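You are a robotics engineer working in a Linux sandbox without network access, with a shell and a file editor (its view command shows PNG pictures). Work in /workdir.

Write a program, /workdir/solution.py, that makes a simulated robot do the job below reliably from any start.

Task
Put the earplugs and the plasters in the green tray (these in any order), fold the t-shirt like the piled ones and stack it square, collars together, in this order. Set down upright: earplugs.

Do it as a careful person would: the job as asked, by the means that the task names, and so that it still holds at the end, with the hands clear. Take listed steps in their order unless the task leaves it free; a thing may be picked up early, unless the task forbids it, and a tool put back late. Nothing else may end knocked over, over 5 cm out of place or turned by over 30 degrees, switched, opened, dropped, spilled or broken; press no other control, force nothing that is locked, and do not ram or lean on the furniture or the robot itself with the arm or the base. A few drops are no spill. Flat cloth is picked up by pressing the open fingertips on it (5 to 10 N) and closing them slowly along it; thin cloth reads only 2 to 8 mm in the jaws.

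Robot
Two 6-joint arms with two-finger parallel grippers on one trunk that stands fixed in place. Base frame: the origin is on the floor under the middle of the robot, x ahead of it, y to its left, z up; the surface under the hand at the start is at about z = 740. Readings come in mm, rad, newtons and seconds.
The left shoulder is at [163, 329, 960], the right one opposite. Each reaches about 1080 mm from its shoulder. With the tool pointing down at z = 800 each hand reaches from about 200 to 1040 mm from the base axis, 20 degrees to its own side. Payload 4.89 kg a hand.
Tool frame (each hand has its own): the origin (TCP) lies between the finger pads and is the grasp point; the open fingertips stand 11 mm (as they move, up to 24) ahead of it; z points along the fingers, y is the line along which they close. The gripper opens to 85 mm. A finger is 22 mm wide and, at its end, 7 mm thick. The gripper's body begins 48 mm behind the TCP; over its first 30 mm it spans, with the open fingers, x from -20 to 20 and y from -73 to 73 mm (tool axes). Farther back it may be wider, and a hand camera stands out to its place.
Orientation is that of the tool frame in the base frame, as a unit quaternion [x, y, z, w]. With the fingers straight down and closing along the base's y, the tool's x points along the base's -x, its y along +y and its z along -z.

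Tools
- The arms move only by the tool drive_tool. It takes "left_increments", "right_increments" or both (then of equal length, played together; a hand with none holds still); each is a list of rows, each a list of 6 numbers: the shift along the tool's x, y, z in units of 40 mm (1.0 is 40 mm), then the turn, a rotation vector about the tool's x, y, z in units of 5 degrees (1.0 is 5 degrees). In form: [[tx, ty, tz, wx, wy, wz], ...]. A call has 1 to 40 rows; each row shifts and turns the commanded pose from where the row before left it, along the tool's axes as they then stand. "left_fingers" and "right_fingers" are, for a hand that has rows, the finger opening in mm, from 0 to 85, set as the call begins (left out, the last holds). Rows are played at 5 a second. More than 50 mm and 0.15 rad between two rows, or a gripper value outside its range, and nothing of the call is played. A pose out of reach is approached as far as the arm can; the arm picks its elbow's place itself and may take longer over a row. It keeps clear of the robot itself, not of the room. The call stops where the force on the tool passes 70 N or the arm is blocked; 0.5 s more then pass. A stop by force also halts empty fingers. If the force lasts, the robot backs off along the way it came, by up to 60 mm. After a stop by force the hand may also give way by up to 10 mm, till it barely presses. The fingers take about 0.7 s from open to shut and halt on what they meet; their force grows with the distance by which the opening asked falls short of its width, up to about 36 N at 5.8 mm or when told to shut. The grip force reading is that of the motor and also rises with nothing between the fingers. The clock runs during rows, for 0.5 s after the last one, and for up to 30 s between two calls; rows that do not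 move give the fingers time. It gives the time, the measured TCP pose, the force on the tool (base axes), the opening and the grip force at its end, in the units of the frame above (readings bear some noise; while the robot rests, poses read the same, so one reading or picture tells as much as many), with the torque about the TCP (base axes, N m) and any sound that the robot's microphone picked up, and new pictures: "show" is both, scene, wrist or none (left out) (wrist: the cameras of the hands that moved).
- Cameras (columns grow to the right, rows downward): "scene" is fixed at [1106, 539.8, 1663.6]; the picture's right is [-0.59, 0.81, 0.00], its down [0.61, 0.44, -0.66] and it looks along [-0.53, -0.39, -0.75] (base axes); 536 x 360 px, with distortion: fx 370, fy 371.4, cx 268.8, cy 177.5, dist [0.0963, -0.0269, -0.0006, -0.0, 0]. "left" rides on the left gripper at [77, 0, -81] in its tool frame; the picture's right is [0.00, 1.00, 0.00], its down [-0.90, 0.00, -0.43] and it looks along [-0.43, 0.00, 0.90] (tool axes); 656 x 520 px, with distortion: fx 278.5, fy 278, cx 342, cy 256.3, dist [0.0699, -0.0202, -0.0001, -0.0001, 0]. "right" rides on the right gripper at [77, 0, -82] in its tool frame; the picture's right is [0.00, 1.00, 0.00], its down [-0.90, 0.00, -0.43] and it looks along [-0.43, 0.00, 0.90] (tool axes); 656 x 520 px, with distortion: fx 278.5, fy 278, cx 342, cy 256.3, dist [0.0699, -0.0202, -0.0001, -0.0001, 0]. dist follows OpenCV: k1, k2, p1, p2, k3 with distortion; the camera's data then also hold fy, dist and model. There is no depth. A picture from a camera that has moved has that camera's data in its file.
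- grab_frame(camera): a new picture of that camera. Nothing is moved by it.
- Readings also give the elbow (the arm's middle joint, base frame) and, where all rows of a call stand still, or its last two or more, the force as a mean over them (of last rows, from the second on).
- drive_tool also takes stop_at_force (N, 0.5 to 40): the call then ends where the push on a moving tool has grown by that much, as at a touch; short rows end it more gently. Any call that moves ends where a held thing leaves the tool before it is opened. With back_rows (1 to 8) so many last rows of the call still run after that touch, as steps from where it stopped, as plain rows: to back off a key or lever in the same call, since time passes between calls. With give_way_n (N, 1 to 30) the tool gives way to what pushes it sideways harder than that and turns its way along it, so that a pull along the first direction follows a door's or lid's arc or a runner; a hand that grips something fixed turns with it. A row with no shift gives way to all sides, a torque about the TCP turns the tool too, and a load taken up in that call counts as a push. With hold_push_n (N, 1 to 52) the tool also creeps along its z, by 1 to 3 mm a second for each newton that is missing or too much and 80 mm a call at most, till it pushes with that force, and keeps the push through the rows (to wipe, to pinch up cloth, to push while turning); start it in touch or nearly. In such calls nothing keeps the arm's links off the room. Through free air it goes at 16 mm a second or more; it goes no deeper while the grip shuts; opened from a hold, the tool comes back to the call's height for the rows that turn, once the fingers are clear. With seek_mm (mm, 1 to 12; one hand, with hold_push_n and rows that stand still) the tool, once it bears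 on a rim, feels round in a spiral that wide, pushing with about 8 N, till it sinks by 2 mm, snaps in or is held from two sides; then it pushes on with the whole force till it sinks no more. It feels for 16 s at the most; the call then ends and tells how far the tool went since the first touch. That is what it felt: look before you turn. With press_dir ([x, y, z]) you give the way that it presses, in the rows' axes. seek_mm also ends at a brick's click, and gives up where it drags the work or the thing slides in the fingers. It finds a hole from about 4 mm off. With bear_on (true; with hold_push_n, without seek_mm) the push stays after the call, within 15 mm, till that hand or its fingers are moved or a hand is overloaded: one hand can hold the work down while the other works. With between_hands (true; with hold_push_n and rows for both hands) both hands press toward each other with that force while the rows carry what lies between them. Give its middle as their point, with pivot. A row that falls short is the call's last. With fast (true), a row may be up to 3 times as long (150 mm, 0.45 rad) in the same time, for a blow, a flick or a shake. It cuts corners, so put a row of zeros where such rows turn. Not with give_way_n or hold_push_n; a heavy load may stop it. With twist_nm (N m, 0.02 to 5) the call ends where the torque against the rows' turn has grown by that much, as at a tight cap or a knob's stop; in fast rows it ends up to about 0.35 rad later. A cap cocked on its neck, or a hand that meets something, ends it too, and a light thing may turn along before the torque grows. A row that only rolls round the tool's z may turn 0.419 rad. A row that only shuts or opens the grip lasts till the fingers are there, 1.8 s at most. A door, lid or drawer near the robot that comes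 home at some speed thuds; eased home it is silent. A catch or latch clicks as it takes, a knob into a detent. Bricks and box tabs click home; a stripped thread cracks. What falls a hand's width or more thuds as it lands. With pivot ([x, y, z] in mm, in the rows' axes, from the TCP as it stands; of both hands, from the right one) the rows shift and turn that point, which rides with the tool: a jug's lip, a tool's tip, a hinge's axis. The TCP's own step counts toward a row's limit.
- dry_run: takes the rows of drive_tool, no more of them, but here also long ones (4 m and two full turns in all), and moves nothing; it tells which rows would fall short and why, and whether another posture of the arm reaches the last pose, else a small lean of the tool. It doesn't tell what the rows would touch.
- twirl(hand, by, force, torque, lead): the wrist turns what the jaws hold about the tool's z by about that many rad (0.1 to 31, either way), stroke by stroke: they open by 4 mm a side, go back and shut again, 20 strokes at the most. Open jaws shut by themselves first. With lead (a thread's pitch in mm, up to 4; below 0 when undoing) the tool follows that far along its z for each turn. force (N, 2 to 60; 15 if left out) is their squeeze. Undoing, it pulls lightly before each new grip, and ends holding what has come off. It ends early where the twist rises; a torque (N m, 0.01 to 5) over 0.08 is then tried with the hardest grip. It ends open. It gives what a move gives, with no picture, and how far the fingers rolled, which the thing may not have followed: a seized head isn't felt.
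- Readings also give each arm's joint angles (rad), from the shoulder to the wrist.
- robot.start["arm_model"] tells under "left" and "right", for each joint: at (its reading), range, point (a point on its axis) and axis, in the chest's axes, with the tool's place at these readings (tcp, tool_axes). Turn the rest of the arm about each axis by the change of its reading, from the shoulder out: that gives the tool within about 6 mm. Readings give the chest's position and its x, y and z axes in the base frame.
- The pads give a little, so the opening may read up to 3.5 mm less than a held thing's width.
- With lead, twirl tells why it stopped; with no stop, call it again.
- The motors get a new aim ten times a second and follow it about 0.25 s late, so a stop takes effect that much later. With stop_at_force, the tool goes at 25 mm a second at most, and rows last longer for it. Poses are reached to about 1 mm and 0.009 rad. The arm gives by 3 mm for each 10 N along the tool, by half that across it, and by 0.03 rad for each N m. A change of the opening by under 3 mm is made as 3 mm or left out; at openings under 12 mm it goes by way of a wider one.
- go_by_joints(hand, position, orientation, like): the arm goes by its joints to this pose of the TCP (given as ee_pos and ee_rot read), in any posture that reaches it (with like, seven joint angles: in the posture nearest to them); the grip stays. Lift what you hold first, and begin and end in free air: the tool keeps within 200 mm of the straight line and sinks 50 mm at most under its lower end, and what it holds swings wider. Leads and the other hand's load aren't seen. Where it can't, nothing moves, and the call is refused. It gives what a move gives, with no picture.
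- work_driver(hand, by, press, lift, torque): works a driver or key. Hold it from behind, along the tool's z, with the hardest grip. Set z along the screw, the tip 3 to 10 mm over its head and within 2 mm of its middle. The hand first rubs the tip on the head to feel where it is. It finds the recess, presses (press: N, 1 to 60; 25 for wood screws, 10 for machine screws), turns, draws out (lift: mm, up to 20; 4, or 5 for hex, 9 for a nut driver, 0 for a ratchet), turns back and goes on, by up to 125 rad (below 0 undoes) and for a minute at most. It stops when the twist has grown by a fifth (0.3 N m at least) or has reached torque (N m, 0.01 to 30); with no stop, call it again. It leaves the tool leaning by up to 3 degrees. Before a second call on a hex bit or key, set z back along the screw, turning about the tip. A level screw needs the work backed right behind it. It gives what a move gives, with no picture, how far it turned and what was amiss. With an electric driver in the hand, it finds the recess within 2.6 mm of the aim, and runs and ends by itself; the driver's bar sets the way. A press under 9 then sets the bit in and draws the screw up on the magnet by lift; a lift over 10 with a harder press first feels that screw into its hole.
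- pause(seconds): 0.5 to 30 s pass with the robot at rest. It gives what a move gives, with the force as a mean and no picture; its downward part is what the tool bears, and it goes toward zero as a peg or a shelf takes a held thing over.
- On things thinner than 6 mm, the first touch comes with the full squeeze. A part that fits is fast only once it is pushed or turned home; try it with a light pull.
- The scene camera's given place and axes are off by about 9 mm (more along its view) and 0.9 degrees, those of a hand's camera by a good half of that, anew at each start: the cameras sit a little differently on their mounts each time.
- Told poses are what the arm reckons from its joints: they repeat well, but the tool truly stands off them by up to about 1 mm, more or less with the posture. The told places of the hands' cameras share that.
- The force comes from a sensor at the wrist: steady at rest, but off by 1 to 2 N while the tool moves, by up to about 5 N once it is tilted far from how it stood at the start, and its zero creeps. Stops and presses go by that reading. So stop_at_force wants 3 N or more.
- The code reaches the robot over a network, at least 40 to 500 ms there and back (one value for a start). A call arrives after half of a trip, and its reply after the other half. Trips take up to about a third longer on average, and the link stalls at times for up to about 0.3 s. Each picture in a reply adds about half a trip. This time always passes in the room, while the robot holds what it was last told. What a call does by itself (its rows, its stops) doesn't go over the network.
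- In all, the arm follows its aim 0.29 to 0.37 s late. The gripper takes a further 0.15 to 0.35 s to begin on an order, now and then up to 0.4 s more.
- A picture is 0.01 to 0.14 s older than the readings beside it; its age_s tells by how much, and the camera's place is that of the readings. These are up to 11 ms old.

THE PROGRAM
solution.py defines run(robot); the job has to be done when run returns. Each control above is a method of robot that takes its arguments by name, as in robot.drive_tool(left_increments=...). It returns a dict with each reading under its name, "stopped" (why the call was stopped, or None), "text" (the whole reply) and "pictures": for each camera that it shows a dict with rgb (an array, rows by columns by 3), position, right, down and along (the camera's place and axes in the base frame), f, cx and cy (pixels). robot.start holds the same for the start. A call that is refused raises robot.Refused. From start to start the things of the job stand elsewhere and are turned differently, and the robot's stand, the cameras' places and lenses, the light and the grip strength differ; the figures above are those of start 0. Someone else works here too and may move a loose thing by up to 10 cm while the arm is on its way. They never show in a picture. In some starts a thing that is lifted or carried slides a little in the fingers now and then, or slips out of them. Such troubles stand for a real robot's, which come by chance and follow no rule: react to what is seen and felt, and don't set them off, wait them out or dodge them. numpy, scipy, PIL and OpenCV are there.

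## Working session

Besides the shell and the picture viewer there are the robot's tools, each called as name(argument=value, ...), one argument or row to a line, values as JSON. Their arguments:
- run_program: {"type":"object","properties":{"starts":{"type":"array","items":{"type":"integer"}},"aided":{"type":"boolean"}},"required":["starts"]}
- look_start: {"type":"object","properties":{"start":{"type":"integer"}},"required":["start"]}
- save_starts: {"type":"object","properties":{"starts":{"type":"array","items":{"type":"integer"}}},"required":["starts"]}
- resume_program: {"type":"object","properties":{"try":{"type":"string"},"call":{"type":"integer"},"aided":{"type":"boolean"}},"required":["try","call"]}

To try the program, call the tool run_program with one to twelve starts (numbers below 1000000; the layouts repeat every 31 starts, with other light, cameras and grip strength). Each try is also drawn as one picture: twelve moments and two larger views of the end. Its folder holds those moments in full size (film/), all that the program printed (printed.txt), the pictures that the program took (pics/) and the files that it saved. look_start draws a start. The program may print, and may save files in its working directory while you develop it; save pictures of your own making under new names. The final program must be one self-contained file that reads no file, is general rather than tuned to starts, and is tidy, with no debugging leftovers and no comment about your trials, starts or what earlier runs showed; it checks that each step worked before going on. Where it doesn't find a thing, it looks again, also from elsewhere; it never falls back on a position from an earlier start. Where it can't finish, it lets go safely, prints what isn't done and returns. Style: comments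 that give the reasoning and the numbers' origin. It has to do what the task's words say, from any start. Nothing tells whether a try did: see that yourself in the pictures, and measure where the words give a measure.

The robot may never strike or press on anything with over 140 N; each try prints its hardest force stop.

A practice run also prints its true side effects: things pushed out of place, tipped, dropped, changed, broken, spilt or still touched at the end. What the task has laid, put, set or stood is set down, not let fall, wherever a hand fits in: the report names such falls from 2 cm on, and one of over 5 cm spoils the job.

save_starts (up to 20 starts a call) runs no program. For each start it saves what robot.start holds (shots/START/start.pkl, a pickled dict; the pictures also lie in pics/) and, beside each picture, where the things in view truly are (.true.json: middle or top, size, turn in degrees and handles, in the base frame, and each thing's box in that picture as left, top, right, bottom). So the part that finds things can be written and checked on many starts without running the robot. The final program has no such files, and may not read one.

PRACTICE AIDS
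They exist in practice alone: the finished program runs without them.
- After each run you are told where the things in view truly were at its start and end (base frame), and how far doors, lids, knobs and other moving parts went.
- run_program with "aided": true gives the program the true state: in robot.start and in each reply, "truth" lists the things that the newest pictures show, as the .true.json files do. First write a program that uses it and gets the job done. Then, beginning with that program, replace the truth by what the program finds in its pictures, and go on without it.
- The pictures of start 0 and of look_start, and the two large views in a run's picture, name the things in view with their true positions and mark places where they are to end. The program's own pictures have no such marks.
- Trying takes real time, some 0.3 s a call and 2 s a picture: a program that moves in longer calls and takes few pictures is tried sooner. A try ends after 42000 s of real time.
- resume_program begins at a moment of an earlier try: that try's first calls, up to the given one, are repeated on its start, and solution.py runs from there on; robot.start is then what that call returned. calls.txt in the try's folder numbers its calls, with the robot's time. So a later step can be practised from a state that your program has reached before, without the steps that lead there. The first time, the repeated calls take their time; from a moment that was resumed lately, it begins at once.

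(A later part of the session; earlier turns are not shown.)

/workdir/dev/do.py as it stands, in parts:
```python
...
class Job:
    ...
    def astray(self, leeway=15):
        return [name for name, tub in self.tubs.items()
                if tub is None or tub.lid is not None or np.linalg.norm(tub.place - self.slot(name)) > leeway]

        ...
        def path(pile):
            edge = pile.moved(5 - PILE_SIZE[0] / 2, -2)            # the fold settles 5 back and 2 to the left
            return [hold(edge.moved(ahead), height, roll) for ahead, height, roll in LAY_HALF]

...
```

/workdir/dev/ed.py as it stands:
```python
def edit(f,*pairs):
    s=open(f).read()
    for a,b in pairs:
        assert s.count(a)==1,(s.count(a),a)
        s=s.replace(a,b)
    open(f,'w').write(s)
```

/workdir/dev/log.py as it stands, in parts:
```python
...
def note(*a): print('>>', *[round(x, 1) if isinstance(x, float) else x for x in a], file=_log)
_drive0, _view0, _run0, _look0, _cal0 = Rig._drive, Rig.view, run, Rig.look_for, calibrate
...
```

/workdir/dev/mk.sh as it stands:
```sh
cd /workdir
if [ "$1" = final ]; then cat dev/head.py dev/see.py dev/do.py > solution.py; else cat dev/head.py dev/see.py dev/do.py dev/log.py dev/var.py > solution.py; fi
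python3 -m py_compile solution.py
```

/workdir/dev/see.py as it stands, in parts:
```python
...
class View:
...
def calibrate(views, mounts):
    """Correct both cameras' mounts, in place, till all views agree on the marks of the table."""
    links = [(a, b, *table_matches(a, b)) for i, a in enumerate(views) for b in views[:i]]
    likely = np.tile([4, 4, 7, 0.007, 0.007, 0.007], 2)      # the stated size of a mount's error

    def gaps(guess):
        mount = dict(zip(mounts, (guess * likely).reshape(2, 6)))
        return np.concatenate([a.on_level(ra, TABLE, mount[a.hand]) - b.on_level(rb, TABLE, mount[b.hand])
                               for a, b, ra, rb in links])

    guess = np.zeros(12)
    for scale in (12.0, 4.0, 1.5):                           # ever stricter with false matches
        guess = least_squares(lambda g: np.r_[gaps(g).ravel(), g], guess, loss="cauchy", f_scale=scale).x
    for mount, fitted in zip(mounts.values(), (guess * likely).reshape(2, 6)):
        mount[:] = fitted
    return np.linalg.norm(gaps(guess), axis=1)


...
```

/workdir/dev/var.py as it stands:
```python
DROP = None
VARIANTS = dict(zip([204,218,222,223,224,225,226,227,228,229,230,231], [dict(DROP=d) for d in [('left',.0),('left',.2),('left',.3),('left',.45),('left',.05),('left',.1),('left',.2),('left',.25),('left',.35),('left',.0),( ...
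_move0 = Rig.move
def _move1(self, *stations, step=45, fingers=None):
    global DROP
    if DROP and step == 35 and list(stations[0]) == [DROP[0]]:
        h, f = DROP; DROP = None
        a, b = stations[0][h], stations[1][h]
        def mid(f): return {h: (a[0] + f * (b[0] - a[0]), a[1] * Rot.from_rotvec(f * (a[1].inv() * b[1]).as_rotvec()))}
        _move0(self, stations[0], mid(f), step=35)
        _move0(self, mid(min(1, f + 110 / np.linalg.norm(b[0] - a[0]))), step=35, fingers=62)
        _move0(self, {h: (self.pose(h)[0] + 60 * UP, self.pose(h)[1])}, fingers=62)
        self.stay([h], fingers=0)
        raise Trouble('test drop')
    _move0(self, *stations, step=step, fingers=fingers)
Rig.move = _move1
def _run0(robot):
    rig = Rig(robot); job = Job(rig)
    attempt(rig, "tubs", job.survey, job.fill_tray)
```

```bash
cd /workdir && head -c 29000 dev/do.py
```

```text
# ------------------------------------------------------------------ moving

# Beside the work and high enough to be out of the other hand's pictures.
PARKED = {hand: (at([480, 560 * side], 330), down()) for hand, side in SIDE.items()}
# Other ways to look at a place: how much farther off, the yaw, and the aim's offset.
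VANTAGES = [(0, 0, (0, 0)), (70, 0, (40, 0)), (70, 35, (-40, 60)), (70, -35, (-40, -60))]
# Aims whose pictures overlap and cover all of the table that is in reach.
SWEEP = [np.array([x, y], float) for x in (600, 880) for y in (0, 300, 600, -300, -600)]


class Rig:
    """Both arms and their cameras. A pose is (tip, turn): the shut fingertips' place and the orientation.
    A station is a dict of poses by hand."""

    def __init__(self, robot):
        self.robot, self.reading = robot, robot.start
        self.mounts = {hand: np.zeros(6) for hand in SIDE}
        self.taken_from = {}               # the station at which the hands gripped what they now hold

    def pose(self, hand):
        turn = Rot.from_quat(self.reading[hand + "_ee_rot"])
        return np.array(self.reading[hand + "_ee_pos"]) + turn.apply(TIP * UP), turn

    def width(self, hand):
        return self.reading[hand + "_grip_width"]

    def view(self, hand):
        return View(self.robot.grab_frame(camera=hand)["pictures"][hand], hand, self.mounts[hand])

    def _drive(self, rows, fingers, options):
        call = {hand + "_increments": rows[hand] for hand in rows}
        if fingers is not None:
            call.update({hand + "_fingers": float(fingers) for hand in rows})
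        try:
            self.reading = self.robot.drive_tool(**call, **options)
        except self.robot.Refused as refusal:
            raise Trouble(f"a move was refused: {refusal}") from None

    def _rows(self, stations, step):
        """One call's rows (40 at most, each under 0.15 rad) along straight lines from where the hands are
        through the stations, and the stations that are left."""
        here = {hand: self.pose(hand) for hand in stations[0]}
        rows = {hand: [] for hand in here}
        for index, station in enumerate(stations):
            spins = {hand: (here[hand][1].inv() * station[hand][1]).as_rotvec() for hand in here}
            count = int(max(1, *(np.ceil(max(np.linalg.norm(station[hand][0] - here[hand][0]) / step,
                                             np.linalg.norm(spins[hand]) / 0.14)) for hand in here)))
            if index and len(rows[next(iter(here))]) + count > 40:
                return rows, stations[index:]
            for hand, (start, turn) in here.items():
                spin = Rot.from_rotvec(spins[hand] / count)
                for _ in range(min(count, 40)):
                    shift = turn.inv().apply((station[hand][0] - start) / count) + TIP * UP - spin.apply(TIP * UP)
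                    rows[hand].append([*map(float, shift / 40), *map(float, spin.as_rotvec(degrees=True) / 5)])
                    turn = turn * spin
            if count > 40:
                return rows, stations
            here = dict(station)
        return rows, []

    def move(self, *stations, step=45, fingers=None):
        """Take the hands through stations; `step` is the mm for each row of 0.2 s."""
        left_to_go = list(stations)
        for _ in range(len(stations) + 2):
            rows, left_to_go = self._rows(left_to_go, step)
            self._drive(rows, fingers, {})
            if self.reading["stopped"]:
                raise Trouble(self.reading["stopped"])
            if not left_to_go:
                break
        for hand, (tip, _) in stations[-1].items():
            if np.linalg.norm(self.pose(hand)[0] - tip) > 20:
                raise Trouble(f"the {hand} hand stopped short of {np.round(tip)}")

    def stay(self, hands, fingers=None, rows=2, **options):
        """Stand still while the fingers move or the tool presses."""
        self._drive({hand: [[0.0] * 6] * rows for hand in hands}, fingers, options)

    def pause(self, seconds):
        self.reading = self.robot.pause(seconds=seconds)

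    def feel(self, station, force):
        """Go slowly toward a station; True where the call ended on the way."""
        self._drive(self._rows([station], 4)[0], None, {"stop_at_force": force})
        return bool(self.reading["stopped"])

    def wipe(self, stations, force):
        """Go slowly through stations while pressing along the fingers."""
        self._drive(self._rows(stations, 14)[0], None, {"hold_push_n": force})

    def rise(self, hands=tuple(SIDE)):
        """Draw the hands that are low back along their fingers, to well over the tubs and the stack."""
        for _ in range(3):                 # the robot stops once if it takes what the fingers touched for a load
            low = {hand: (tip - turn.apply((TABLE + 150 - tip[2]) * UP), turn)
                   for hand in hands for tip, turn in [self.pose(hand)] if tip[2] < TABLE + 105}
            if not low:
                return
            self._drive(self._rows([low], 45)[0], None, {})
        raise Trouble("a hand doesn't come up")

    def park(self):
        self.rise()
        self.move(PARKED, fingers=85)

    def pinch(self, station, opening, press, full):
        """Pinch up flat cloth: press the open fingertips on it and shut them along it. Jaws that read less than
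        `full`, at once or after a short lift, don't hold the lower layers and try again with more force."""
        def above(height):                 # a tipped finger touches with its corner, 11 off its middle
            return {hand: (tip + UP * (height + 11 * abs(turn.apply([1, 0, 0])[2])), turn)
                    for hand, (tip, turn) in station.items()}

        def thin():
            return [hand for hand in station if self.width(hand) < full]

        self.move(above(60), above(30), above(5), fingers=opening)
        self.stay(station, rows=6, hold_push_n=press)          # time to creep the last 5 and build up the force
        self.taken_from = above(10)
        self.stay(station, fingers=0, hold_push_n=press)
        for more in (2, 4, 4):
            if not thin():
                self.move(above(45), step=20)
                if not thin():
                    return
                self.move(above(5), step=20)
            again = thin()
            if again:
                self.stay(again, fingers=opening, hold_push_n=4)
                self.stay(again, fingers=0, hold_push_n=press + more)
        self.check_cloth()

    def check_cloth(self):
        for hand in SIDE:
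            if not 1.2 < self.width(hand) < 25:                # cloth reads 2 to 8, empty jaws 0
                raise Trouble(f"there is no cloth in the {hand} hand")

    def lay(self, stations):
        """Lay the hanging cloth down, slowly so that it doesn't swing, and release it. Should it leave a hand
        on the way, the other ends the move; a look tells later how it lies."""
        try:
            self.move(*stations, step=26)
        except Trouble as trouble:
            print(f"While laying the shirt down: {trouble}")
            self.move(stations[-1], step=26)
        self.release(35)                   # no wider, or the fingers would shove the fold

    def release(self, opening):
        self.stay(self.taken_from, fingers=opening)
        self.taken_from = {}

    def let_go(self):
        """Set what is still held down where it was taken, open and draw back."""
        self.pause(0.7)                    # jaws that have just lost their load take so long to shut
        if any(self.width(hand) > 1.2 for hand in self.taken_from):
            def above(height):
                return {hand: (tip + height * UP, turn) for hand, (tip, turn) in self.taken_from.items()}

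            self.move({hand: (self.pose(hand)[0] + 20 * UP, self.pose(hand)[1]) for hand in self.taken_from},
                      above(50), above(20), step=30)
            self.feel(above(0), 5)
        if self.taken_from:
            self.release(max(self.width(hand) for hand in self.taken_from) + 25)
        self.rise()

    def look(self, hand, aim, distance, yaw=0, busy=None):
        """A view of `aim` from as nearly above as the arm allows, or None if it is out of reach."""
        target = at(aim - 45 * unit(yaw), 0)                   # the fingers hide the picture's lower part
        toward = bearing(target[:2] - ARM_FOOT[hand])
        for lean in range(0, 50, 3):
            turn = tipped(lean, toward) * down(yaw)
            tip = target - turn.apply(distance * UP)
            if in_reach(hand, tip, turn):
                free = [other for other in SIDE if other != busy]
                self.rise(free)
                self.move({**{other: PARKED[other] for other in free}, hand: (tip, turn)}, fingers=85)
                return self.view(hand)
        return None

    def look_for(self, what, finder, near, hands, distance, busy=None):
        """Let `finder` search a view of `near`; failing that, views from elsewhere and then of the whole table."""
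        looks = [] if near is None else [(hand, near + aside, distance + farther, yaw)
                                         for farther, yaw, aside in VANTAGES for hand in hands]
        if not busy:
            looks += [(nearer_hand(aim), aim, max(distance, 400), 0) for aim in SWEEP]
        for look in looks:
            view = self.look(*look, busy=busy)
            found = view and finder(view)
            if found is not None:
                return found
        raise Unseen(f"{what} can't be seen")


# ------------------------------------------------------------------ the job

# Three stations with the hands turned three ways: a mount's error then shifts the views against each other.
SURVEY = [{"left": (at([640, 280], 440), tipped(12, 10) * down(100)),
           "right": (at([660, -460], 370), down(100))},
          {"left": (at([660, 200], 530), tipped(12, 0) * down()),
           "right": (at([640, -520], 530), tipped(12, 0) * down())},
          {"left": (at([600, 330], 390), down(-100)),
           "right": (at([620, -470], 440), tipped(12, -10) * down(-100))}]

LANE = 83                                  # the strip's heading: across the table, so that each arm has an end
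# The hands' path for the side folds: how far out to the right of the lane, height, roll, slant, slack. Going out
# at 45 degrees lays the right sleeve and side down without dragging them. At the turn, the cloth still in the air
# is the strip's width; the way back lays it over them, and the left side hangs and lands in between. The slant
# allows for the sleeve, which lands sooner than the hem; the slack lets the last fold lie flat.
LAY_SIDES = [(-4, 541, 35, -7.2, 0), (316, 221, 45, -7.2, 0), (237, 211, 40, -5.8, 0), (149, 159, 30, -2.9, 0),
             (67, 77, 20, -1, 7), (15, 18, 15, 0, 20)]
# The hands' path for the half fold: how far ahead of the pile's fold edge, height, roll. The hanging shirt is
# brought over the pile's collar end, set on it, and laid back at 45 degrees.
LAY_HALF = [(305, 440, 15), (348, 418, 15), (345, 365, 15), (130, 175, 15), (12, 58, 10)]
# Gripped this far inside the strip's edges, the folded-in sides (110 wide) hang from their own middles and so
# don't swing out.
INSET = 70
TWIST = 4                                  # both grips also turn this far inward, to the same end
FOLD_AT = PILE_SIZE[0] - 6                 # the half fold, behind the collar's peaks; its bend adds the 6


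def tub_hold(hand, yaw):
    """The orientation for an upright tub. The right hand has to lean to reach across to the tray."""
    return tipped(22 if hand == "right" else 0, yaw + 180) * down(yaw)


class Job:
    def __init__(self, rig):
        self.rig = rig
        self.tray = self.cloth = None
        self.tubs, self.hands = {}, {}     # by name: the tub as last seen, and the hand that carries it
        self.shirt_near = self.pile_near = None
        self.pile = self.home = None       # the pile's frame now, and where it belongs

    def survey(self):
        """Look over the table, calibrate the cameras by it and note where things are."""
        views = []
        for station in SURVEY:
            self.rig.move(station, fingers=85)
            views += [self.rig.view(hand) for hand in station]
        calibrate(views, self.rig.mounts)

        def first(finder):
            return next((found for found in map(finder, views) if found is not None), None)

        self.tubs = {name: first(lambda view: find_tub(view, *TUBS[name])) for name in TUBS}
        self.cloth = cloth_map(views[2], TABLE + 4) | cloth_map(views[3], TABLE + 4)
        patches = cv2.morphologyEx(self.cloth, cv2.MORPH_OPEN, np.ones((5, 5)))
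        _, _, stats, middles = cv2.connectedComponentsWithStats(patches)
        areas = stats[1:, cv2.CC_STAT_AREA] * CELL ** 2
        large = [cells_to_xy(middles[1 + i])[0] for i in np.argsort(-areas) if areas[i] > 0.3 * PILE_SIZE.prod()]
        self.shirt_near, self.pile_near = (large + [None, None])[:2]           # the open shirt is the larger
        self.tray = first(find_tray) or self.rig.look_for("the tray", find_tray, None, SIDE, 400)

    # The tubs

    def slot(self, name):
        """Each tub has a half of the tray, the earplugs the left one."""
        return self.tray.base([34 if name == "earplugs" else -34, 0])

    def astray(self, leeway=15):
        return [name for name, tub in self.tubs.items()
                if tub is None or tub.lid is not None or np.linalg.norm(tub.place - self.slot(name)) > leeway]

    def look_at_tray(self):
        """Note where the tray and both tubs are now."""
        def tray_and_tubs(view):
            tray = find_tray(view)
            return tray and (tray, {name: find_tub(view, *TUBS[name]) for name in TUBS})

        near = self.tray.place
        self.tray, tubs = self.rig.look_for("the tray", tray_and_tubs, near, [nearer_hand(near)], 260)
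        for name, seen in tubs.items():
            self.tubs[name] = seen or self.search_tub(name)

    def fill_tray(self):
        """Carry tubs until a look shows both upright in their places; one may slip, or be moved before the grip."""
        for _ in range(6):
            try:
                for name in self.astray():
                    self.carry(name)
            except Trouble as trouble:
                print(f"Looking again, as {trouble}")
                self.rig.let_go()
            self.look_at_tray()
            if not self.astray():
                return
        raise Trouble(f"the {' and the '.join(self.astray())} don't stand in their place")

    def check_tray(self):
        """The shirt has swung close by, so see that the tubs still stand in the tray."""
        self.look_at_tray()
        if self.astray(leeway=40):
            self.fill_tray()

    def search_tub(self, name):
        near = self.tubs[name] and self.tubs[name].place
        return self.rig.look_for(f"the tub of {name}", lambda view: find_tub(view, *TUBS[name]), near,
                                 [] if near is None else [nearer_hand(near)], 350)

    def grip_yaw(self, name):
        """Of the yaws round -90, the one that keeps the open fingers farthest from cloth, tray rim and other tub."""
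        taken = self.cloth.copy()
        cv2.polylines(taken, [xy_to_cells(self.tray.rectangle(TRAY_SIZE))], True, 1, 3)
        for other, tub in self.tubs.items():
            if other != name and tub:
                cv2.circle(taken, xy_to_cells([tub.place])[0], int(TUBS[other][1] / 2 / CELL), 1, cv2.FILLED)
        room = cv2.distanceTransform(1 - taken, cv2.DIST_L2, 3) * CELL

        def clearance(yaw):                # the fingers come down 42 from the tub's middle; 35 of room is ample
            cols, rows = xy_to_cells([self.tubs[name].place + side * 42 * unit(yaw + 90) for side in (1, -1)]).T
            return min(room[rows.clip(0, len(MAP_X) - 1), cols.clip(0, len(MAP_Y) - 1)].min(), 35)

        return max(range(-135, -44, 15), key=lambda yaw: clearance(yaw) - 0.05 * abs(yaw + 90))

    def hover(self, name, hand):
        """Go over a tub till a close look shows it under the fingers. Gives the pose that grips its upper half."""
        rig, grip = self.rig, TUBS[name][2] - 27
        for _ in range(3):
            aim, turn = self.tubs[name].place, tub_hold(hand, self.grip_yaw(name))
            rig.rise()
            rig.move(*[{**PARKED, hand: (at(aim, grip) - turn.apply(back * UP), turn)} for back in (130, 80)],
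                     fingers=85)
            seen = find_tub(rig.view(hand), *TUBS[name])
            self.tubs[name] = seen or self.search_tub(name)
            if seen and np.linalg.norm(seen.place - aim) < 12:
                return at(seen.place, grip), turn
        raise Trouble(f"the tub of {name} is not where it was seen")

    def side_grip(self, name, hand):
        """For a fallen tub: the pose that grips it across its middle, leaning by 30 degrees toward its lid; the
        middle of its bottom; and the level orientations by which the wrist gets there and back."""
        (_, diameter, height), tub = TUBS[name], self.tubs[name]

        def beside_wall(frame):            # so that the jaws don't take the tray's wall along; the tub rolls to them
            jaws = self.tray.local(frame.rectangle(np.array([22, diameter + 40])))
            outside = (np.abs(jaws) - TRAY_SIZE / 2).max(1)
            return outside.max() < -4 or outside.min() > 1

        # The wrist turns by 175 at most from the arm's plane; what lacks then, the closing jaws turn the tub by.
        arm = bearing(tub.place - ARM_FOOT[hand]) + 11 * SIDE[hand]
        yaw = arm + np.clip(wrap(tub.lid + 180 - arm), -168, 168)
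        choices = (Frame(tub.place, yaw + 180).moved(0, left) for left in (0, 7, -7, 14, -14, 21, -21))
        middle = next(filter(beside_wall, choices), None)
        if middle is None:
            raise Trouble(f"the {name} lie too close to the tray's wall")
        turn = tipped(30, yaw) * down(yaw)
        return ((at(middle.base([2, 0]), diameter / 2) + turn.apply(10 * UP), turn),
                at(middle.base([-height / 2, 0]), diameter / 2), [down(arm), down(yaw)])

    def carry(self, name):
        """Take a tub and stand it in the tray."""
        rig, diameter = self.rig, TUBS[name][1]
        self.tubs[name] = self.tubs[name] or self.search_tub(name)
        # A tub keeps its hand, which reaches all of the way on which it may slip out.
        hand = self.hands.setdefault(name, nearer_hand(self.tubs[name].place))
        other = "left" if hand == "right" else "right"
        tip, turn = self.hover(name, hand)
        foot, fallen = at(tip, 0), self.tubs[name].lid is not None
        if fallen:
            (tip, turn), foot, turns = self.side_grip(name, hand)
            rig.move(*[{hand: (tip + 90 * UP, between)} for between in turns])
        rig.move({hand: (tip - turn.apply(50 * UP), turn)}, fingers=diameter + 22)
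        if rig.feel({hand: (tip, turn)}, 6):
            raise Trouble(f"the fingers met something on their way round the {name}")
        rig.taken_from = {hand: rig.pose(hand)}
        rig.stay([hand], fingers=0)
        if abs(rig.width(hand) - diameter) > 6:
            raise Trouble(f"the jaws read {rig.width(hand)} mm where the {name} should be")

        # The tray is loose too, so the free hand sees it anew from its own side, unless the other hides it.
        with suppress(Unseen):
            beside = self.tray.place + [30, 130 if other == "left" else -290]
            self.tray = rig.look_for("the tray", find_tray, beside, [other], 480, busy=hand)
        # Low, so that a slip would be a short fall: over the rim, and for the long way over the shirt's pleats.
        clear = TRAY_RIM + (15 if hand == "left" else 28)
        way, placing = [(tip + clear * UP, turn)], tub_hold(hand, self.tray.heading - 180)
        if fallen:                         # a quarter turn about the jaws' line stands it up
            yaw = self.tray.heading - (180 if hand == "right" else 0)
            placing = tipped(60, yaw + 180) * down(yaw)
            way += [(tip + (clear + 15) * UP, between) for between in (*turns[::-1], down(yaw))]

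        def over_slot(height):
            return {hand: (at(self.slot(name), height) + (placing * turn.inv()).apply(tip - foot), placing)}

        try:
            rig.move(*[{hand: pose} for pose in way], over_slot(clear), over_slot(20), step=35)
        finally:
            self.tubs[name] = Tub(rig.pose(hand)[0][:2])
        if not rig.feel(over_slot(-6), 4):
            rig.feel(over_slot(-16), 4)    # it sits higher in the fingers
        rig.release(diameter + 16)
        rig.rise()

    # The shirt

    def pile_area(self):
        """What to leave out of a view so that the pile is not taken for a part of the shirt."""
        return self.pile and self.pile.rectangle(PILE_SIZE + 30)

    def fold_shirt(self):
        """Fold the sides, and halve the strip onto the pile. A strip that is too uneven to make a neat shirt is
        hung up by its left fold once more, which smooths it."""
        strip = None
        for attempts_left in (3, 2, 1, 0):
            try:
                if strip is None or strip.fault > 28:
                    self.fold_sides()
                self.look_at_pile(strip)
                self.home = self.home or self.pile
                strip = self.rig.look_for("the shirt", lambda view: find_strip(view, self.pile_area()),
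                                          self.shirt_near, ["left", "right"], 560)
                if strip.fault > 28 and attempts_left > 1:
                    raise Trouble(f"the side folds are {strip.fault:.0f} mm off")
                way_down = self.hang_over_pile(strip)
                break
            except Trouble as trouble:
                if not attempts_left:
                    raise
                print(f"Looking again, as {trouble}")
                self.rig.let_go()
        self.rig.lay(way_down)

    def find_left_fold(self, view):
        """The left fold line's ends at shoulder and hem, just inside the cloth, and the way to the collar."""
        shirt = find_shirt(view, self.pile_area())
        if shirt:
            outline, hem, neck = shirt
            return (inside_edge(outline, neck, STRIP_WIDTH / 2, 11), inside_edge(outline, hem, -STRIP_WIDTH / 2, 11),
                    neck.heading)
        strip = find_strip(view, self.pile_area())
        if strip and strip.widths.max() < STRIP_WIDTH + 90:    # folded before; the shoulder is 45 behind the peaks
            ends = [strip.frame.base([along, min(strip.edges(along)[1] - 8, strip.mark[1] + STRIP_WIDTH / 2)])
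                    for along in (-58, 22 - strip.length)]
            return *ends, strip.frame.heading
        return None

    def choose_lane(self):
        """The line for the left fold. It passes the tray with a hand's room, and lies as far to the left as the
        right hand can follow at the half fold, to leave the pile room within the left arm's reach."""
        past_tray = Frame(self.tray.place + [TRAY_SIZE[1] / 2 + 35, 0], LANE)
        for y in range(170, 70, -10):
            lane = past_tray.moved((y - past_tray.place[1]) / unit(LANE)[1])
            if in_reach("right", at(lane.base([-14, 6 - STRIP_WIDTH]), 60), tipped(32, LANE - 90) * down(LANE + 90)):
                break
        return lane

    def fold_sides(self):
        rig = self.rig
        shoulder, seam, heading = rig.look_for("the shirt", self.find_left_fold, self.shirt_near,
                                               ["right", "left"], 590)
        # The left hand leans to reach the far shoulder.
        turns = {"left": tipped(28, heading) * down(heading), "right": down(heading)}
        station = {"left": (at(shoulder, 0), turns["left"]), "right": (at(seam, 0), turns["right"])}
        rig.move({hand: (tip + [-40, 0, 150], turn) for hand, (tip, turn) in station.items()})
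        rig.pinch(station, opening=45, press=7, full=2.6)      # front and back read 3 to 5

        def line(middle, height, toward, length, roll):
            """Both hands on a level line; the roll tips their fingers out to its right, for reach."""
            turn = tipped(roll, toward - 90) * yawed(toward - heading)
            return {hand: (at(middle + SIDE[hand] * length / 2 * unit(toward), height), turn * turns[hand])
                    for hand in SIDE}

        # Up and round into the lane, drawing the pleats out as the shirt rises. Early on it keeps to the robot's
        # side of its place, for reach, and to the right, so that the left sleeve clears the tubs.
        lane, start = self.choose_lane(), (shoulder + seam) / 2
        span, toward = np.linalg.norm(shoulder - seam), bearing(shoulder - seam)
        way_up = [(start + [-45, -10], 130, 0.02, 0.2, 0), (start + [-90, -60], 330, 0.3, 0.57, 10),
                  (lane.place + [30, -40], 480, 0.67, 0.8, 25), (lane.place, 567, 1, 1, 35)]
        rig.move(*[line(middle, height, toward + turned * wrap(LANE - toward), span + drawn * (615 - span), roll)
                   for middle, height, turned, drawn, roll in way_up], step=42)
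        rig.check_cloth()
        rig.feel(line(lane.place, 567, LANE, 660, 35), 3.5)    # taut, at about 640, the fold line is straight
        rig.check_cloth()
        taut = np.linalg.norm(rig.pose("left")[0] - rig.pose("right")[0])
        self.shirt_near = lane.base([0, -STRIP_WIDTH / 2])
        rig.lay([line(lane.base([0, -out]), height, LANE + slant, taut - slack, roll)
                 for out, height, roll, slant, slack in LAY_SIDES])

    def hang_over_pile(self, strip):
        """Lift the strip by its middle and hang it over the pile. Gives the stations that lay it down."""
        rig = self.rig
        right, left = strip.edges(-FOLD_AT)
        fold = strip.frame.moved(-FOLD_AT, (left + right) / 2)
        # A leaning finger slides 2 to the right as it is pressed.
        across = {hand: SIDE[hand] * ((left - right) / 2 - INSET) - 2 for hand in SIDE}
        tips = {hand: at(fold.base([0, across[hand]]), 4) for hand in SIDE}
        # Both hands lean along the fold line, with their cameras on the outer sides. Leaning on later would twist
        # the cloth into a pleat, so the left takes the lean that it needs over the pile now; 38 degrees is what
        # its camera's room over the table allows.
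        out = fold.heading - 90
        turns = {"left": tipped(38, out) * down(out),
                 "right": leaning("right", tips["right"] + 60 * UP, tipped(10, out) * down(out + 180), out, 28)}

        def hold(line, height, roll, twist=1):
            """The station for the fold line at a frame, drawn taut by 3 a side; the roll tips toward the collar."""
            station = {}
            for hand, side in SIDE.items():
                tip = at(line.base([0, across[hand] + 3 * side]), height)
                turn = (tipped(roll, line.heading) * tipped(twist * TWIST, line.heading - 90 * side)
                        * yawed(line.heading - fold.heading) * turns[hand])
                station[hand] = tip, leaning(hand, tip, turn, line.heading - 90, 30)
            return station

        def path(pile):
            edge = pile.moved(5 - PILE_SIZE[0] / 2, -2)            # the fold settles 5 back and 2 to the left
            return [hold(edge.moved(ahead), height, roll) for ahead, height, roll in LAY_HALF]

        def strain(pile):
            """The most that the left hand has to lean to lay the shirt on a pile there."""
            try:
                return max(lean_of(station["left"][1]) for station in path(pile))
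            except Trouble:
                return 180

        self.fetch_pile(strip, strain)
        stations = path(self.pile)
        way_up = [hold(Frame(fold.place + [-15, -15], fold.heading), 200, 10, 0),
                  hold(Frame(fold.place + [-15, -40], fold.heading - 10), 400, 15, 0)]
        # The right wrist takes its half turn in two parts, so as to go the way that its joint allows.
        rig.move({"right": (at([720, -300], 250), down(85))},
                 {"right": (tips["right"] + [-20, -20, 130], turns["right"])})
        rig.move({"left": (tips["left"] + [-60, 120, 130], turns["left"])})
        # Four layers need a longer sweep and a firmer press than two, and read 5 to 8.
        rig.pinch({hand: (tips[hand], turns[hand]) for hand in SIDE}, opening=60, press=11, full=4.8)
        rig.move(*way_up, *stations[:2], step=35)
        rig.pause(1.5)                     # about one swing of the hanging cloth, which then has died down
        rig.check_cloth()
        return stations[2:]

    # The pile

    def look_at_pile(self, strip):
        """Note where the bare pile is. Gives how far its lower shirt sticks out from under the upper one."""
        without = strip and strip.area()
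        near = self.pile.place if self.pile else self.pile_near
        self.pile, shear = s
```

```bash
cd /workdir && tail -c +28800 dev/do.py; cat dev/log.py; cat dev/ed.py; cat dev/sum.sh; cat dev/grip.sh
```

```text
ves how far its lower shirt sticks out from under the upper one."""
        without = strip and strip.area()
        near = self.pile.place if self.pile else self.pile_near
        self.pile, shear = self.rig.look_for("the pile", lambda view: find_pile(view, without), near, ["right"], 460)
        return shear

    def fetch_pile(self, strip, strain):
        """Slide the pile up to the strip's hem, turned so that the left arm reaches both of its ends."""
        # Nearer than x = 665 the arms would meet at its fold edge; 140 keeps most of it on the table.
        x = max(665, self.home.place[0] - 140)

        def clear(frame):
            return (np.abs(frame.local(strip.outline)) > PILE_SIZE / 2 + 18).any(1).all()

        choices = [next(filter(clear, (Frame((x, y), heading) for y in range(-400, -1000, -5))))
                   for heading in (25, 30, 35)]
        goal = min(choices, key=lambda frame: strain(frame) + 0.1 * abs(frame.heading - self.pile.heading))
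        for slides_left in (4, 3, 2, 1, 0):
            if strain(self.pile) < min(strain(goal) + 6, 90):
                return
            self.slide_pile(goal)
            # Should the upper shirt have gone on alone, a push from that side squares the two again.
            if self.look_at_pile(strip) > 20 and slides_left > 2:
                self.push_pile(self.pile.moved(0, -100))
                self.look_at_pile(strip)

    def slide_pile(self, goal):
        """Slide the bare pile, which takes 3 N, with two spread fingertips pressed on its top with 14 N."""
        rig, pile = self.rig, self.pile
        way, offset = glide_force(pile, goal)
        # The press adds friction right under the fingers, so turning takes a longer lever than a push does.
        spot = np.clip(1.7 * offset, -110, 110) * np.array([way[1], -way[0]])

        def station(frame, height):        # spread fingertips are 13 shorter than shut ones
            return {"right": (at(frame.base(spot), height - 13), down(frame.heading))}

        rig.move({"left": PARKED["left"], **station(pile, 150)}, fingers=85)
        rig.move(station(pile, PILE_HEIGHT + 6))
        rig.stay(["right"], hold_push_n=14)
        height = rig.pose("right")[0][2] - TABLE + 13
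        rig.wipe([station(frame, height) for frame in glide(pile, goal)], 14)
        self.pile = Frame(rig.pose("right")[0][:2], goal.heading).moved(*-spot)
        rig.rise()

    def push_pile(self, goal):
        """Push the pile with two spread fingertips. They lean in under the others to meet the lowest shirt, which
        is 20 thick, as a push on an upper one would leave it behind."""
        rig, pile = self.rig, self.pile
        way, offset = glide_force(pile, goal)
        side = min((90, 180, 270), key=lambda side: unit(side) @ way)          # the collar end is out of reach
        normal, edge = unit(side), unit(side + 90)
        depth, room = np.abs(normal) @ PILE_SIZE / 2, np.abs(edge) @ PILE_SIZE / 2 - 70
        # Where the force's line crosses that side.
        along = np.clip((offset - depth * (edge @ way)) / max(-normal @ way, 0.3), -room, room)
        # Leaning, the wrist comes toward the robot; it must stay 290 from the arm's foot to clear the body.
        to_spare = np.linalg.norm(pile.base((depth + 60) * normal + along * edge) - ARM_FOOT["right"]) - 290
        lean = np.clip(np.degrees(to_spare / 266), 0, 24) if side == 180 else 24

        def station(frame, gap):           # a finger's corners: one touches 10 ahead, one clears the table by 4
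            inward = frame.heading + side + 180
            turn = tipped(lean, inward) * down(inward)
            touch = at(frame.base((depth + 10 + gap) * normal + along * edge), 8.5)
            return {"right": (touch + turn.apply(13 * UP), turn)}

        tip, turn = station(pile, 50)["right"]
        rig.move({"right": (tip + 135 * UP, turn)}, fingers=85)
        rig.move(station(pile, 40))
        rig.move(station(pile, 0), *[station(frame, 0) for frame in glide(pile, goal)], station(goal, 40), step=14)
        self.pile = goal
        rig.rise()

    def look_at_stack(self):
        return self.rig.look_for("the stack", lambda view: find_stack(view, self.pile), self.pile.place, ["right"], 440)

    def check_stack(self):
        """Measure the stack against the task's 25 mm for size and edges; the print has to be in the middle."""
        _, outline, mark = self.look_at_stack()
        if mark is None:
            raise Trouble("its print doesn't show smooth on top")
        local = self.pile.local(outline)
        faults = np.abs([np.ptp(local, axis=0) - PILE_SIZE, np.abs(local).max(0) - PILE_SIZE / 2,
                         self.pile.local(mark[0])])
        if faults.max() > 25:
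            raise Trouble(f"the folded shirt is {faults.max():.0f} mm off the pile's size or place")

    def return_pile(self):
        """Push the pile back to where it stood, following it by the outline of the shirt on top."""
        top = self.look_at_stack()[0]
        offset = (*top.local(self.pile.place), self.pile.heading - top.heading)
        for pushes_left in (4, 3, 2, 1, 0):
            chord, turn = self.pile.local(self.home.place), wrap(self.home.heading - self.pile.heading)
            gap = np.linalg.norm(chord)
            if gap < 25 and abs(turn) < 14 or not pushes_left:
                break
            # A push turns the pile by a radian in 220 at the most. Where the way is too short for the turn, or
            # leads toward the fold edge, a push to the left comes first.
            lacking = 220 * np.radians(abs(turn) - 8) - gap
            if lacking > 0 or abs(wrap(bearing(chord) - turn / 2)) > 135:
                chord = np.array([min(chord[0], 0) / 2, max(lacking / 2, 40)])
            most = np.degrees(np.linalg.norm(chord) / 220)
            self.push_pile(self.pile.moved(*chord, np.clip(turn, -most, most)))
            self.pile = self.look_at_stack()[0].moved(*offset)
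        if gap > 45 or abs(turn) > 27:     # the task allows 50 mm and 30 degrees
            raise Trouble(f"the pile stands {gap:.0f} mm and {abs(turn):.0f} degrees off its place")


def attempt(rig, failure, *steps):
    """Take steps in turn. After a trouble, say what isn't done and let go."""
    try:
        for step in steps:
            step()
        return True
    except Trouble as trouble:
        print(f"Not done: {failure}, as {trouble}.")
    try:
        rig.let_go()
    except Trouble as trouble:
        print(f"The hands could not draw back, as {trouble}.")
    return False


def run(robot):
    rig = Rig(robot)
    job = Job(rig)
    if attempt(rig, "the tray is not filled and the t-shirt is not folded", job.survey, job.fill_tray):
        stacked = attempt(rig, "the t-shirt is not folded and stacked", job.fold_shirt)
        if job.home:
            attempt(rig, "the pile is not back in its place", job.return_pile)
        if stacked:
            attempt(rig, "the stack is not neat", job.check_stack)
        attempt(rig, "the tray is not filled", job.check_tray)
    attempt(rig, "the hands are not parked", rig.park)


# ---- development logging
Tub.__repr__ = lambda t: f'Tub({t.place.round()},{t.lid})'
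import os, sys, time, pickle, traceback, re
np.set_printoptions(precision=1, suppress=True, linewidth=220)
START = int(re.findall(r'start(\d+)', os.getcwd())[-1]) if 'start' in os.getcwd() else -1
_log = open('log.txt', 'w', buffering=1); _t0 = time.time(); _n = [0]; _seen = []
def note(*a): print('>>', *[round(x, 1) if isinstance(x, float) else x for x in a], file=_log)
_drive0, _view0, _run0, _look0, _cal0 = Rig._drive, Rig.view, run, Rig.look_for, calibrate
def _drive1(self, rows, fingers, options):
    _drive0(self, rows, fingers, options); r = self.reading; _n[0] += 1
    f = sys._getframe(2)
    while f.f_code.co_name in ('pinch', 'rise', 'lay', 'release'): f = f.f_back
    print(f"#{_n[0]} t{r['time_s']:.0f} r{time.time()-_t0:.0f} {f.f_code.co_name}:{sys._getframe(1).f_code.co_name}", *[f"|{h[0]} {np.round(self.pose(h)[0]).astype(int).tolist()} F{np.round(r[h+'_wrist_force']).astype(int).tolist()} w{r[h+'_grip_width']}".replace(', ', ',') for h in rows], (r['stopped'] or '')[:90], [(k, r[k]) for k in r if k not in self.robot.start and k != 'truth' and 'mean force' not in k and 'joints allow' not in k] or '', file=_log)
def _view1(self, hand):
    r = self.robot.grab_frame(camera=hand); _n[0] += 1
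    pickle.dump(dict(r['pictures'][hand], hand=hand, mount=self.mounts[hand].copy(), truth=r.get('truth')), open(f'v{_n[0]:03d}_{hand}.pkl', 'wb'))
    print(f'#{_n[0]} view {hand}', file=_log)
    return View(r['pictures'][hand], hand, self.mounts[hand])
def _look1(self, what, *a, **k):
    r = _look0(self, what, *a, **k)
    if what == 'the pile': note('pile', r[0].place, r[0].heading, 'shear', float(r[1]))
    elif isinstance(r, Strip): note('strip', r.frame.place, r.frame.heading, 'len', r.length, 'w', np.round(r.widths[::-2]).astype(int), 'mark', r.mark)
    elif 'stack' in what:
        note('stack' if _seen else 'packet', r[0].place, r[0].heading); _seen.append(r)
    elif what == 'the tray': note('tray', *((r[0].place, r[0].heading, r[1]) if isinstance(r, tuple) else (r.place, r.heading)))
    else: note(what, r)
    return r
_pause0, _check0 = Rig.pause, Job.check_stack
def _pause1(self, s): _pause0(self, s); _n[0] += 1
def _check1(self):
    try: _check0(self)
    finally:
        if _seen:
            l = self.pile.local(_seen[-1][1]); note('size', np.ptp(l, axis=0), 'over', l.max(0) - PILE_SIZE / 2, -l.min(0) - PILE_SIZE / 2, 'print', _seen[-1][2] and self.pile.local(_seen[-1][2][0]))
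def calibrate(v, m):
    g = _cal0(v, m); note('cal', len(g), float(np.median(g))); return g
Rig._drive, Rig.view, Rig.look_for, Rig.pause, Job.check_stack = _drive1, _view1, _look1, _pause1, _check1
def run(robot):
    globals().update(VARIANTS.get(START, {})); note('variant', VARIANTS.get(START))
    try: _run0(robot)
    except Exception: traceback.print_exc(file=_log); print('FAILED', repr(sys.exc_info()[1]))
VARIANTS = {}
def edit(f,*pairs):
    s=open(f).read()
    for a,b in pairs:
        assert s.count(a)==1,(s.count(a),a)
        s=s.replace(a,b)
    open(f,'w').write(s)
for d in runs/$1_*; do echo "== $d $(head -1 $d/log.txt | cut -c12-150)"; grep ">> strip\|>> pile\|>> size\|>> stack\|hang_over_pile:[ms].*|l.*|r\|Trouble:\|Error" $d/log.txt | sed -E 's/array//g; s/.*hang_over_pile:.*\|l.* (w[0-9.]+) \|r.* (w[0-9.]+).*/\1\2/; s/ +/ /g; s/>> //' | cut -c1-170 | tr '\n' ';'; echo; done
for d in runs/$1_*; do echo -n "${d: -3}: "; grep "hang_over_pile:stay\|hang_over_pile:move.*|l.*|r\|fold_shirt:move" $d/log.txt | sed -n '3,$p' | grep -o "|[lr] [^|]* w[0-9.]*" | sed -E 's/\|([lr]) \[.*,(.*)\] F\[.*\] w(.*)/\1\3@\2/; s/@7[45][0-9]//' | tr '\n' ' '; grep ">> size" $d/log.txt | sed -E 's/ +/ /g; s/>> size//'; done
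```

```bash
cd /workdir && echo 'VARIANTS = {}' > dev/var.py && python3 - <<'E'
import sys; sys.path.insert(0,'dev')
from ed import edit
edit('dev/do.py',("        for _ in range(6):\n            try:\n                for name in self.astray():","        for _ in range(8):\n            try:\n                for name in self.astray():"))
edit('dev/see.py',("        mount[:] = fitted\n    return np.linalg.norm(gaps(guess), axis=1)\n","        mount[:] = fitted\n"))
edit('dev/log.py',("    g = _cal0(v, m); note('cal', len(g), float(np.median(g))); return g","    _cal0(v, m)"))
E
bash dev/mk.sh final && awk 'length>120{print FILENAME": "FNR}' solution.py; python3 -m pyflakes solution.py 2>&1 | head; grep -n -i "trial\|start [0-9]\|earlier run\|debug\|todo" solution.py; ls runs | tail -15; ls runs/028_*182* runs/028_*182*/pics | head -60; cat dev/pk2.py; cat dev/viz.py | head -40
```

```text
python3.13: No module named pyflakes
031_start219
031_start220
031_start221
032_start204
032_start218
032_start222
032_start223
032_start224
032_start225
032_start226
032_start227
032_start228
032_start229
032_start230
032_start231
runs/028_start182:
calls.txt
film
film.png
log.txt
pics
printed.txt
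solution.py
v002_left.pkl
v003_right.pkl
v005_left.pkl
v006_right.pkl
v008_left.pkl
v009_right.pkl
v011_left.pkl
v016_right.pkl
v022_right.pkl
v027_left.pkl
v033_left.pkl
v035_right.pkl
v047_right.pkl
v049_left.pkl
v056_right.pkl
v062_right.pkl
v069_right.pkl
v082_right.pkl
v088_right.pkl
v090_right.pkl
v092_right.pkl
v094_left.pkl

runs/028_start182/pics:
000_left.json
000_left.png
000_right.json
000_right.png
000_scene.json
000_scene.png
002_left.json
002_left.png
003_right.json
003_right.png
006_left.json
006_left.png
007_right.json
007_right.png
009_left.json
009_left.png
010_right.json
010_right.png
014_left.json
014_left.png
021_right.json
021_right.png
029_right.json
029_right.png
035_left.json
035_left.png
043_left.json
043_left.png
import sys,glob,os,re; sys.path.insert(0,'dev')
from viz import *
# packet view after the lay-down, turned into the pile's frame, with the pile's outline
def pile_ortho(c,place,heading,z=785,s=1.25,w=300,h=290):
    A,B=np.meshgrid(np.arange(h,-h,-s),np.arange(w,-w,-s),indexing='ij'); t=np.radians(heading)
    P=np.stack([place[0]+A*np.cos(t)-B*np.sin(t),place[1]+A*np.sin(t)+B*np.cos(t),np.full_like(A,z,dtype=float)],-1)
    from scipy.spatial.transform import Rotation as R
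    ax=np.array([c['right'],c['down'],c['along']]).T; m=c['mount']; ax2=ax@R.from_rotvec(m[3:]).as_matrix()
    c=dict(c,position=c['position']+ax@m[:3],right=ax2[:,0],down=ax2[:,1],along=ax2[:,2])
    u,v=project(c,P); im=cv2.remap(c['rgb'][:,:,::-1].copy(),u.astype(np.float32),v.astype(np.float32),cv2.INTER_CUBIC)
    for g,col in ((0,(255,255,0)),(25,(0,255,0))):
        cv2.rectangle(im,(int((w-143-g)/s),int((h-186-g)/s)),(int((w+143+g)/s),int((h+186+g)/s)),col,1)
    return im
if __name__=='__main__':
  ims=[]
  for d in sorted(sum((glob.glob('runs/'+a+'*') for a in sys.argv[1:]),[])):
    t=open(d+'/log.txt').read()
    for m in re.finditer(r'#(\d+) view (\w+)\n>> packet',t):
        p=re.findall(r'>> pile \[\s*(\S+)\s+(\S+)\s*\] (\S+)',t[:m.start()])[-1]
        c=L(f'{d}/v{int(m[1]):03d}_{m[2]}.pkl'); im=pile_ortho(c,[float(p[0]),float(p[1])],float(p[2]),w=205,h=235,s=1.25)
        cv2.putText(im,d.split('start')[-1],(5,25),0,.8,(255,255,255),2); ims.append(im)
  cv2.imwrite('v/a.png',sheet(ims,3 if len(ims)<7 else 4))
import pickle,numpy as np,cv2,sys,json,glob,os
def project(c,P):
    d=np.asarray(P,float)-c['position']; z=d@c['along']; zz=np.maximum(z,1e-3)
    x=d@c['right']/zz; y=d@c['down']/zz; k1,k2,p1,p2,k3=c['dist']; r2=x*x+y*y
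    g=1+k1*r2+k2*r2*r2+k3*r2**3
    u=c['cx']+c['f']*(x*g+2*p1*x*y+p2*(r2+2*x*x)); v=c['cy']+c['fy']*(y*g+p1*(r2+2*y*y)+2*p2*x*y)
    bad=(z<=0)|(r2>2.8)
    return np.where(bad,-1e4,u),np.where(bad,-1e4,v)
def ortho(c,x0=350,x1=1350,y0=-1000,y1=700,z=742,s=1.,grid=True):
    X,Y=np.meshgrid(np.arange(x1,x0,-s),np.arange(y1,y0,-s),indexing='ij')
    u,v=project(c,np.stack([X,Y,np.full_like(X,z,dtype=float)],-1))
    im=cv2.remap(c['rgb'][:,:,::-1].copy(),u.astype(np.float32),v.astype(np.float32),cv2.INTER_CUBIC)
    if grid:
        o=im.copy()
        for x in range(int(np.ceil(x0/100))*100,int(x1)+1,100):
            r=int((x1-x)/s);cv2.line(o,(0,r),(5000,r),(255,255,0),1);cv2.putText(im,str(x),(0,r-2),0,.45,(0,255,255),1);cv2.putText(o,str(x),(0,r-2),0,.45,(0,255,255),1)
        for y in range(int(np.ceil(y0/100))*100,int(y1)+1,100):
            r=int((y1-y)/s);cv2.line(o,(r,0),(r,5000),(255,255,0),1);cv2.putText(im,str(y),(r+2,12),0,.45,(0,255,255),1);cv2.putText(o,str(y),(r+2,12),0,.45,(0,255,255),1)
        im=cv2.addWeighted(im,.65,o,.35,0)
    return im
def L(p):
    if p.endswith('.png'):
        c=json.load(open(p[:-4]+'.json'))
        c={k:(np.array(v) if isinstance(v,list) else v) for k,v in c.items()}
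        c['rgb']=cv2.imread(p)[:,:,::-1].copy(); return c
    return pickle.load(open(p,'rb'))
def sheet(ims,n):
    h=max(i.shape[0] for i in ims);w=max(i.shape[1] for i in ims)
    ims=[np.pad(i,((0,h-i.shape[0]),(0,w-i.shape[1]),(0,0))) for i in ims]
    while len(ims)%n: ims.append(np.zeros_like(ims[0]))
    return np.vstack([np.hstack(ims[i:i+n]) for i in range(0,len(ims),n)])
```

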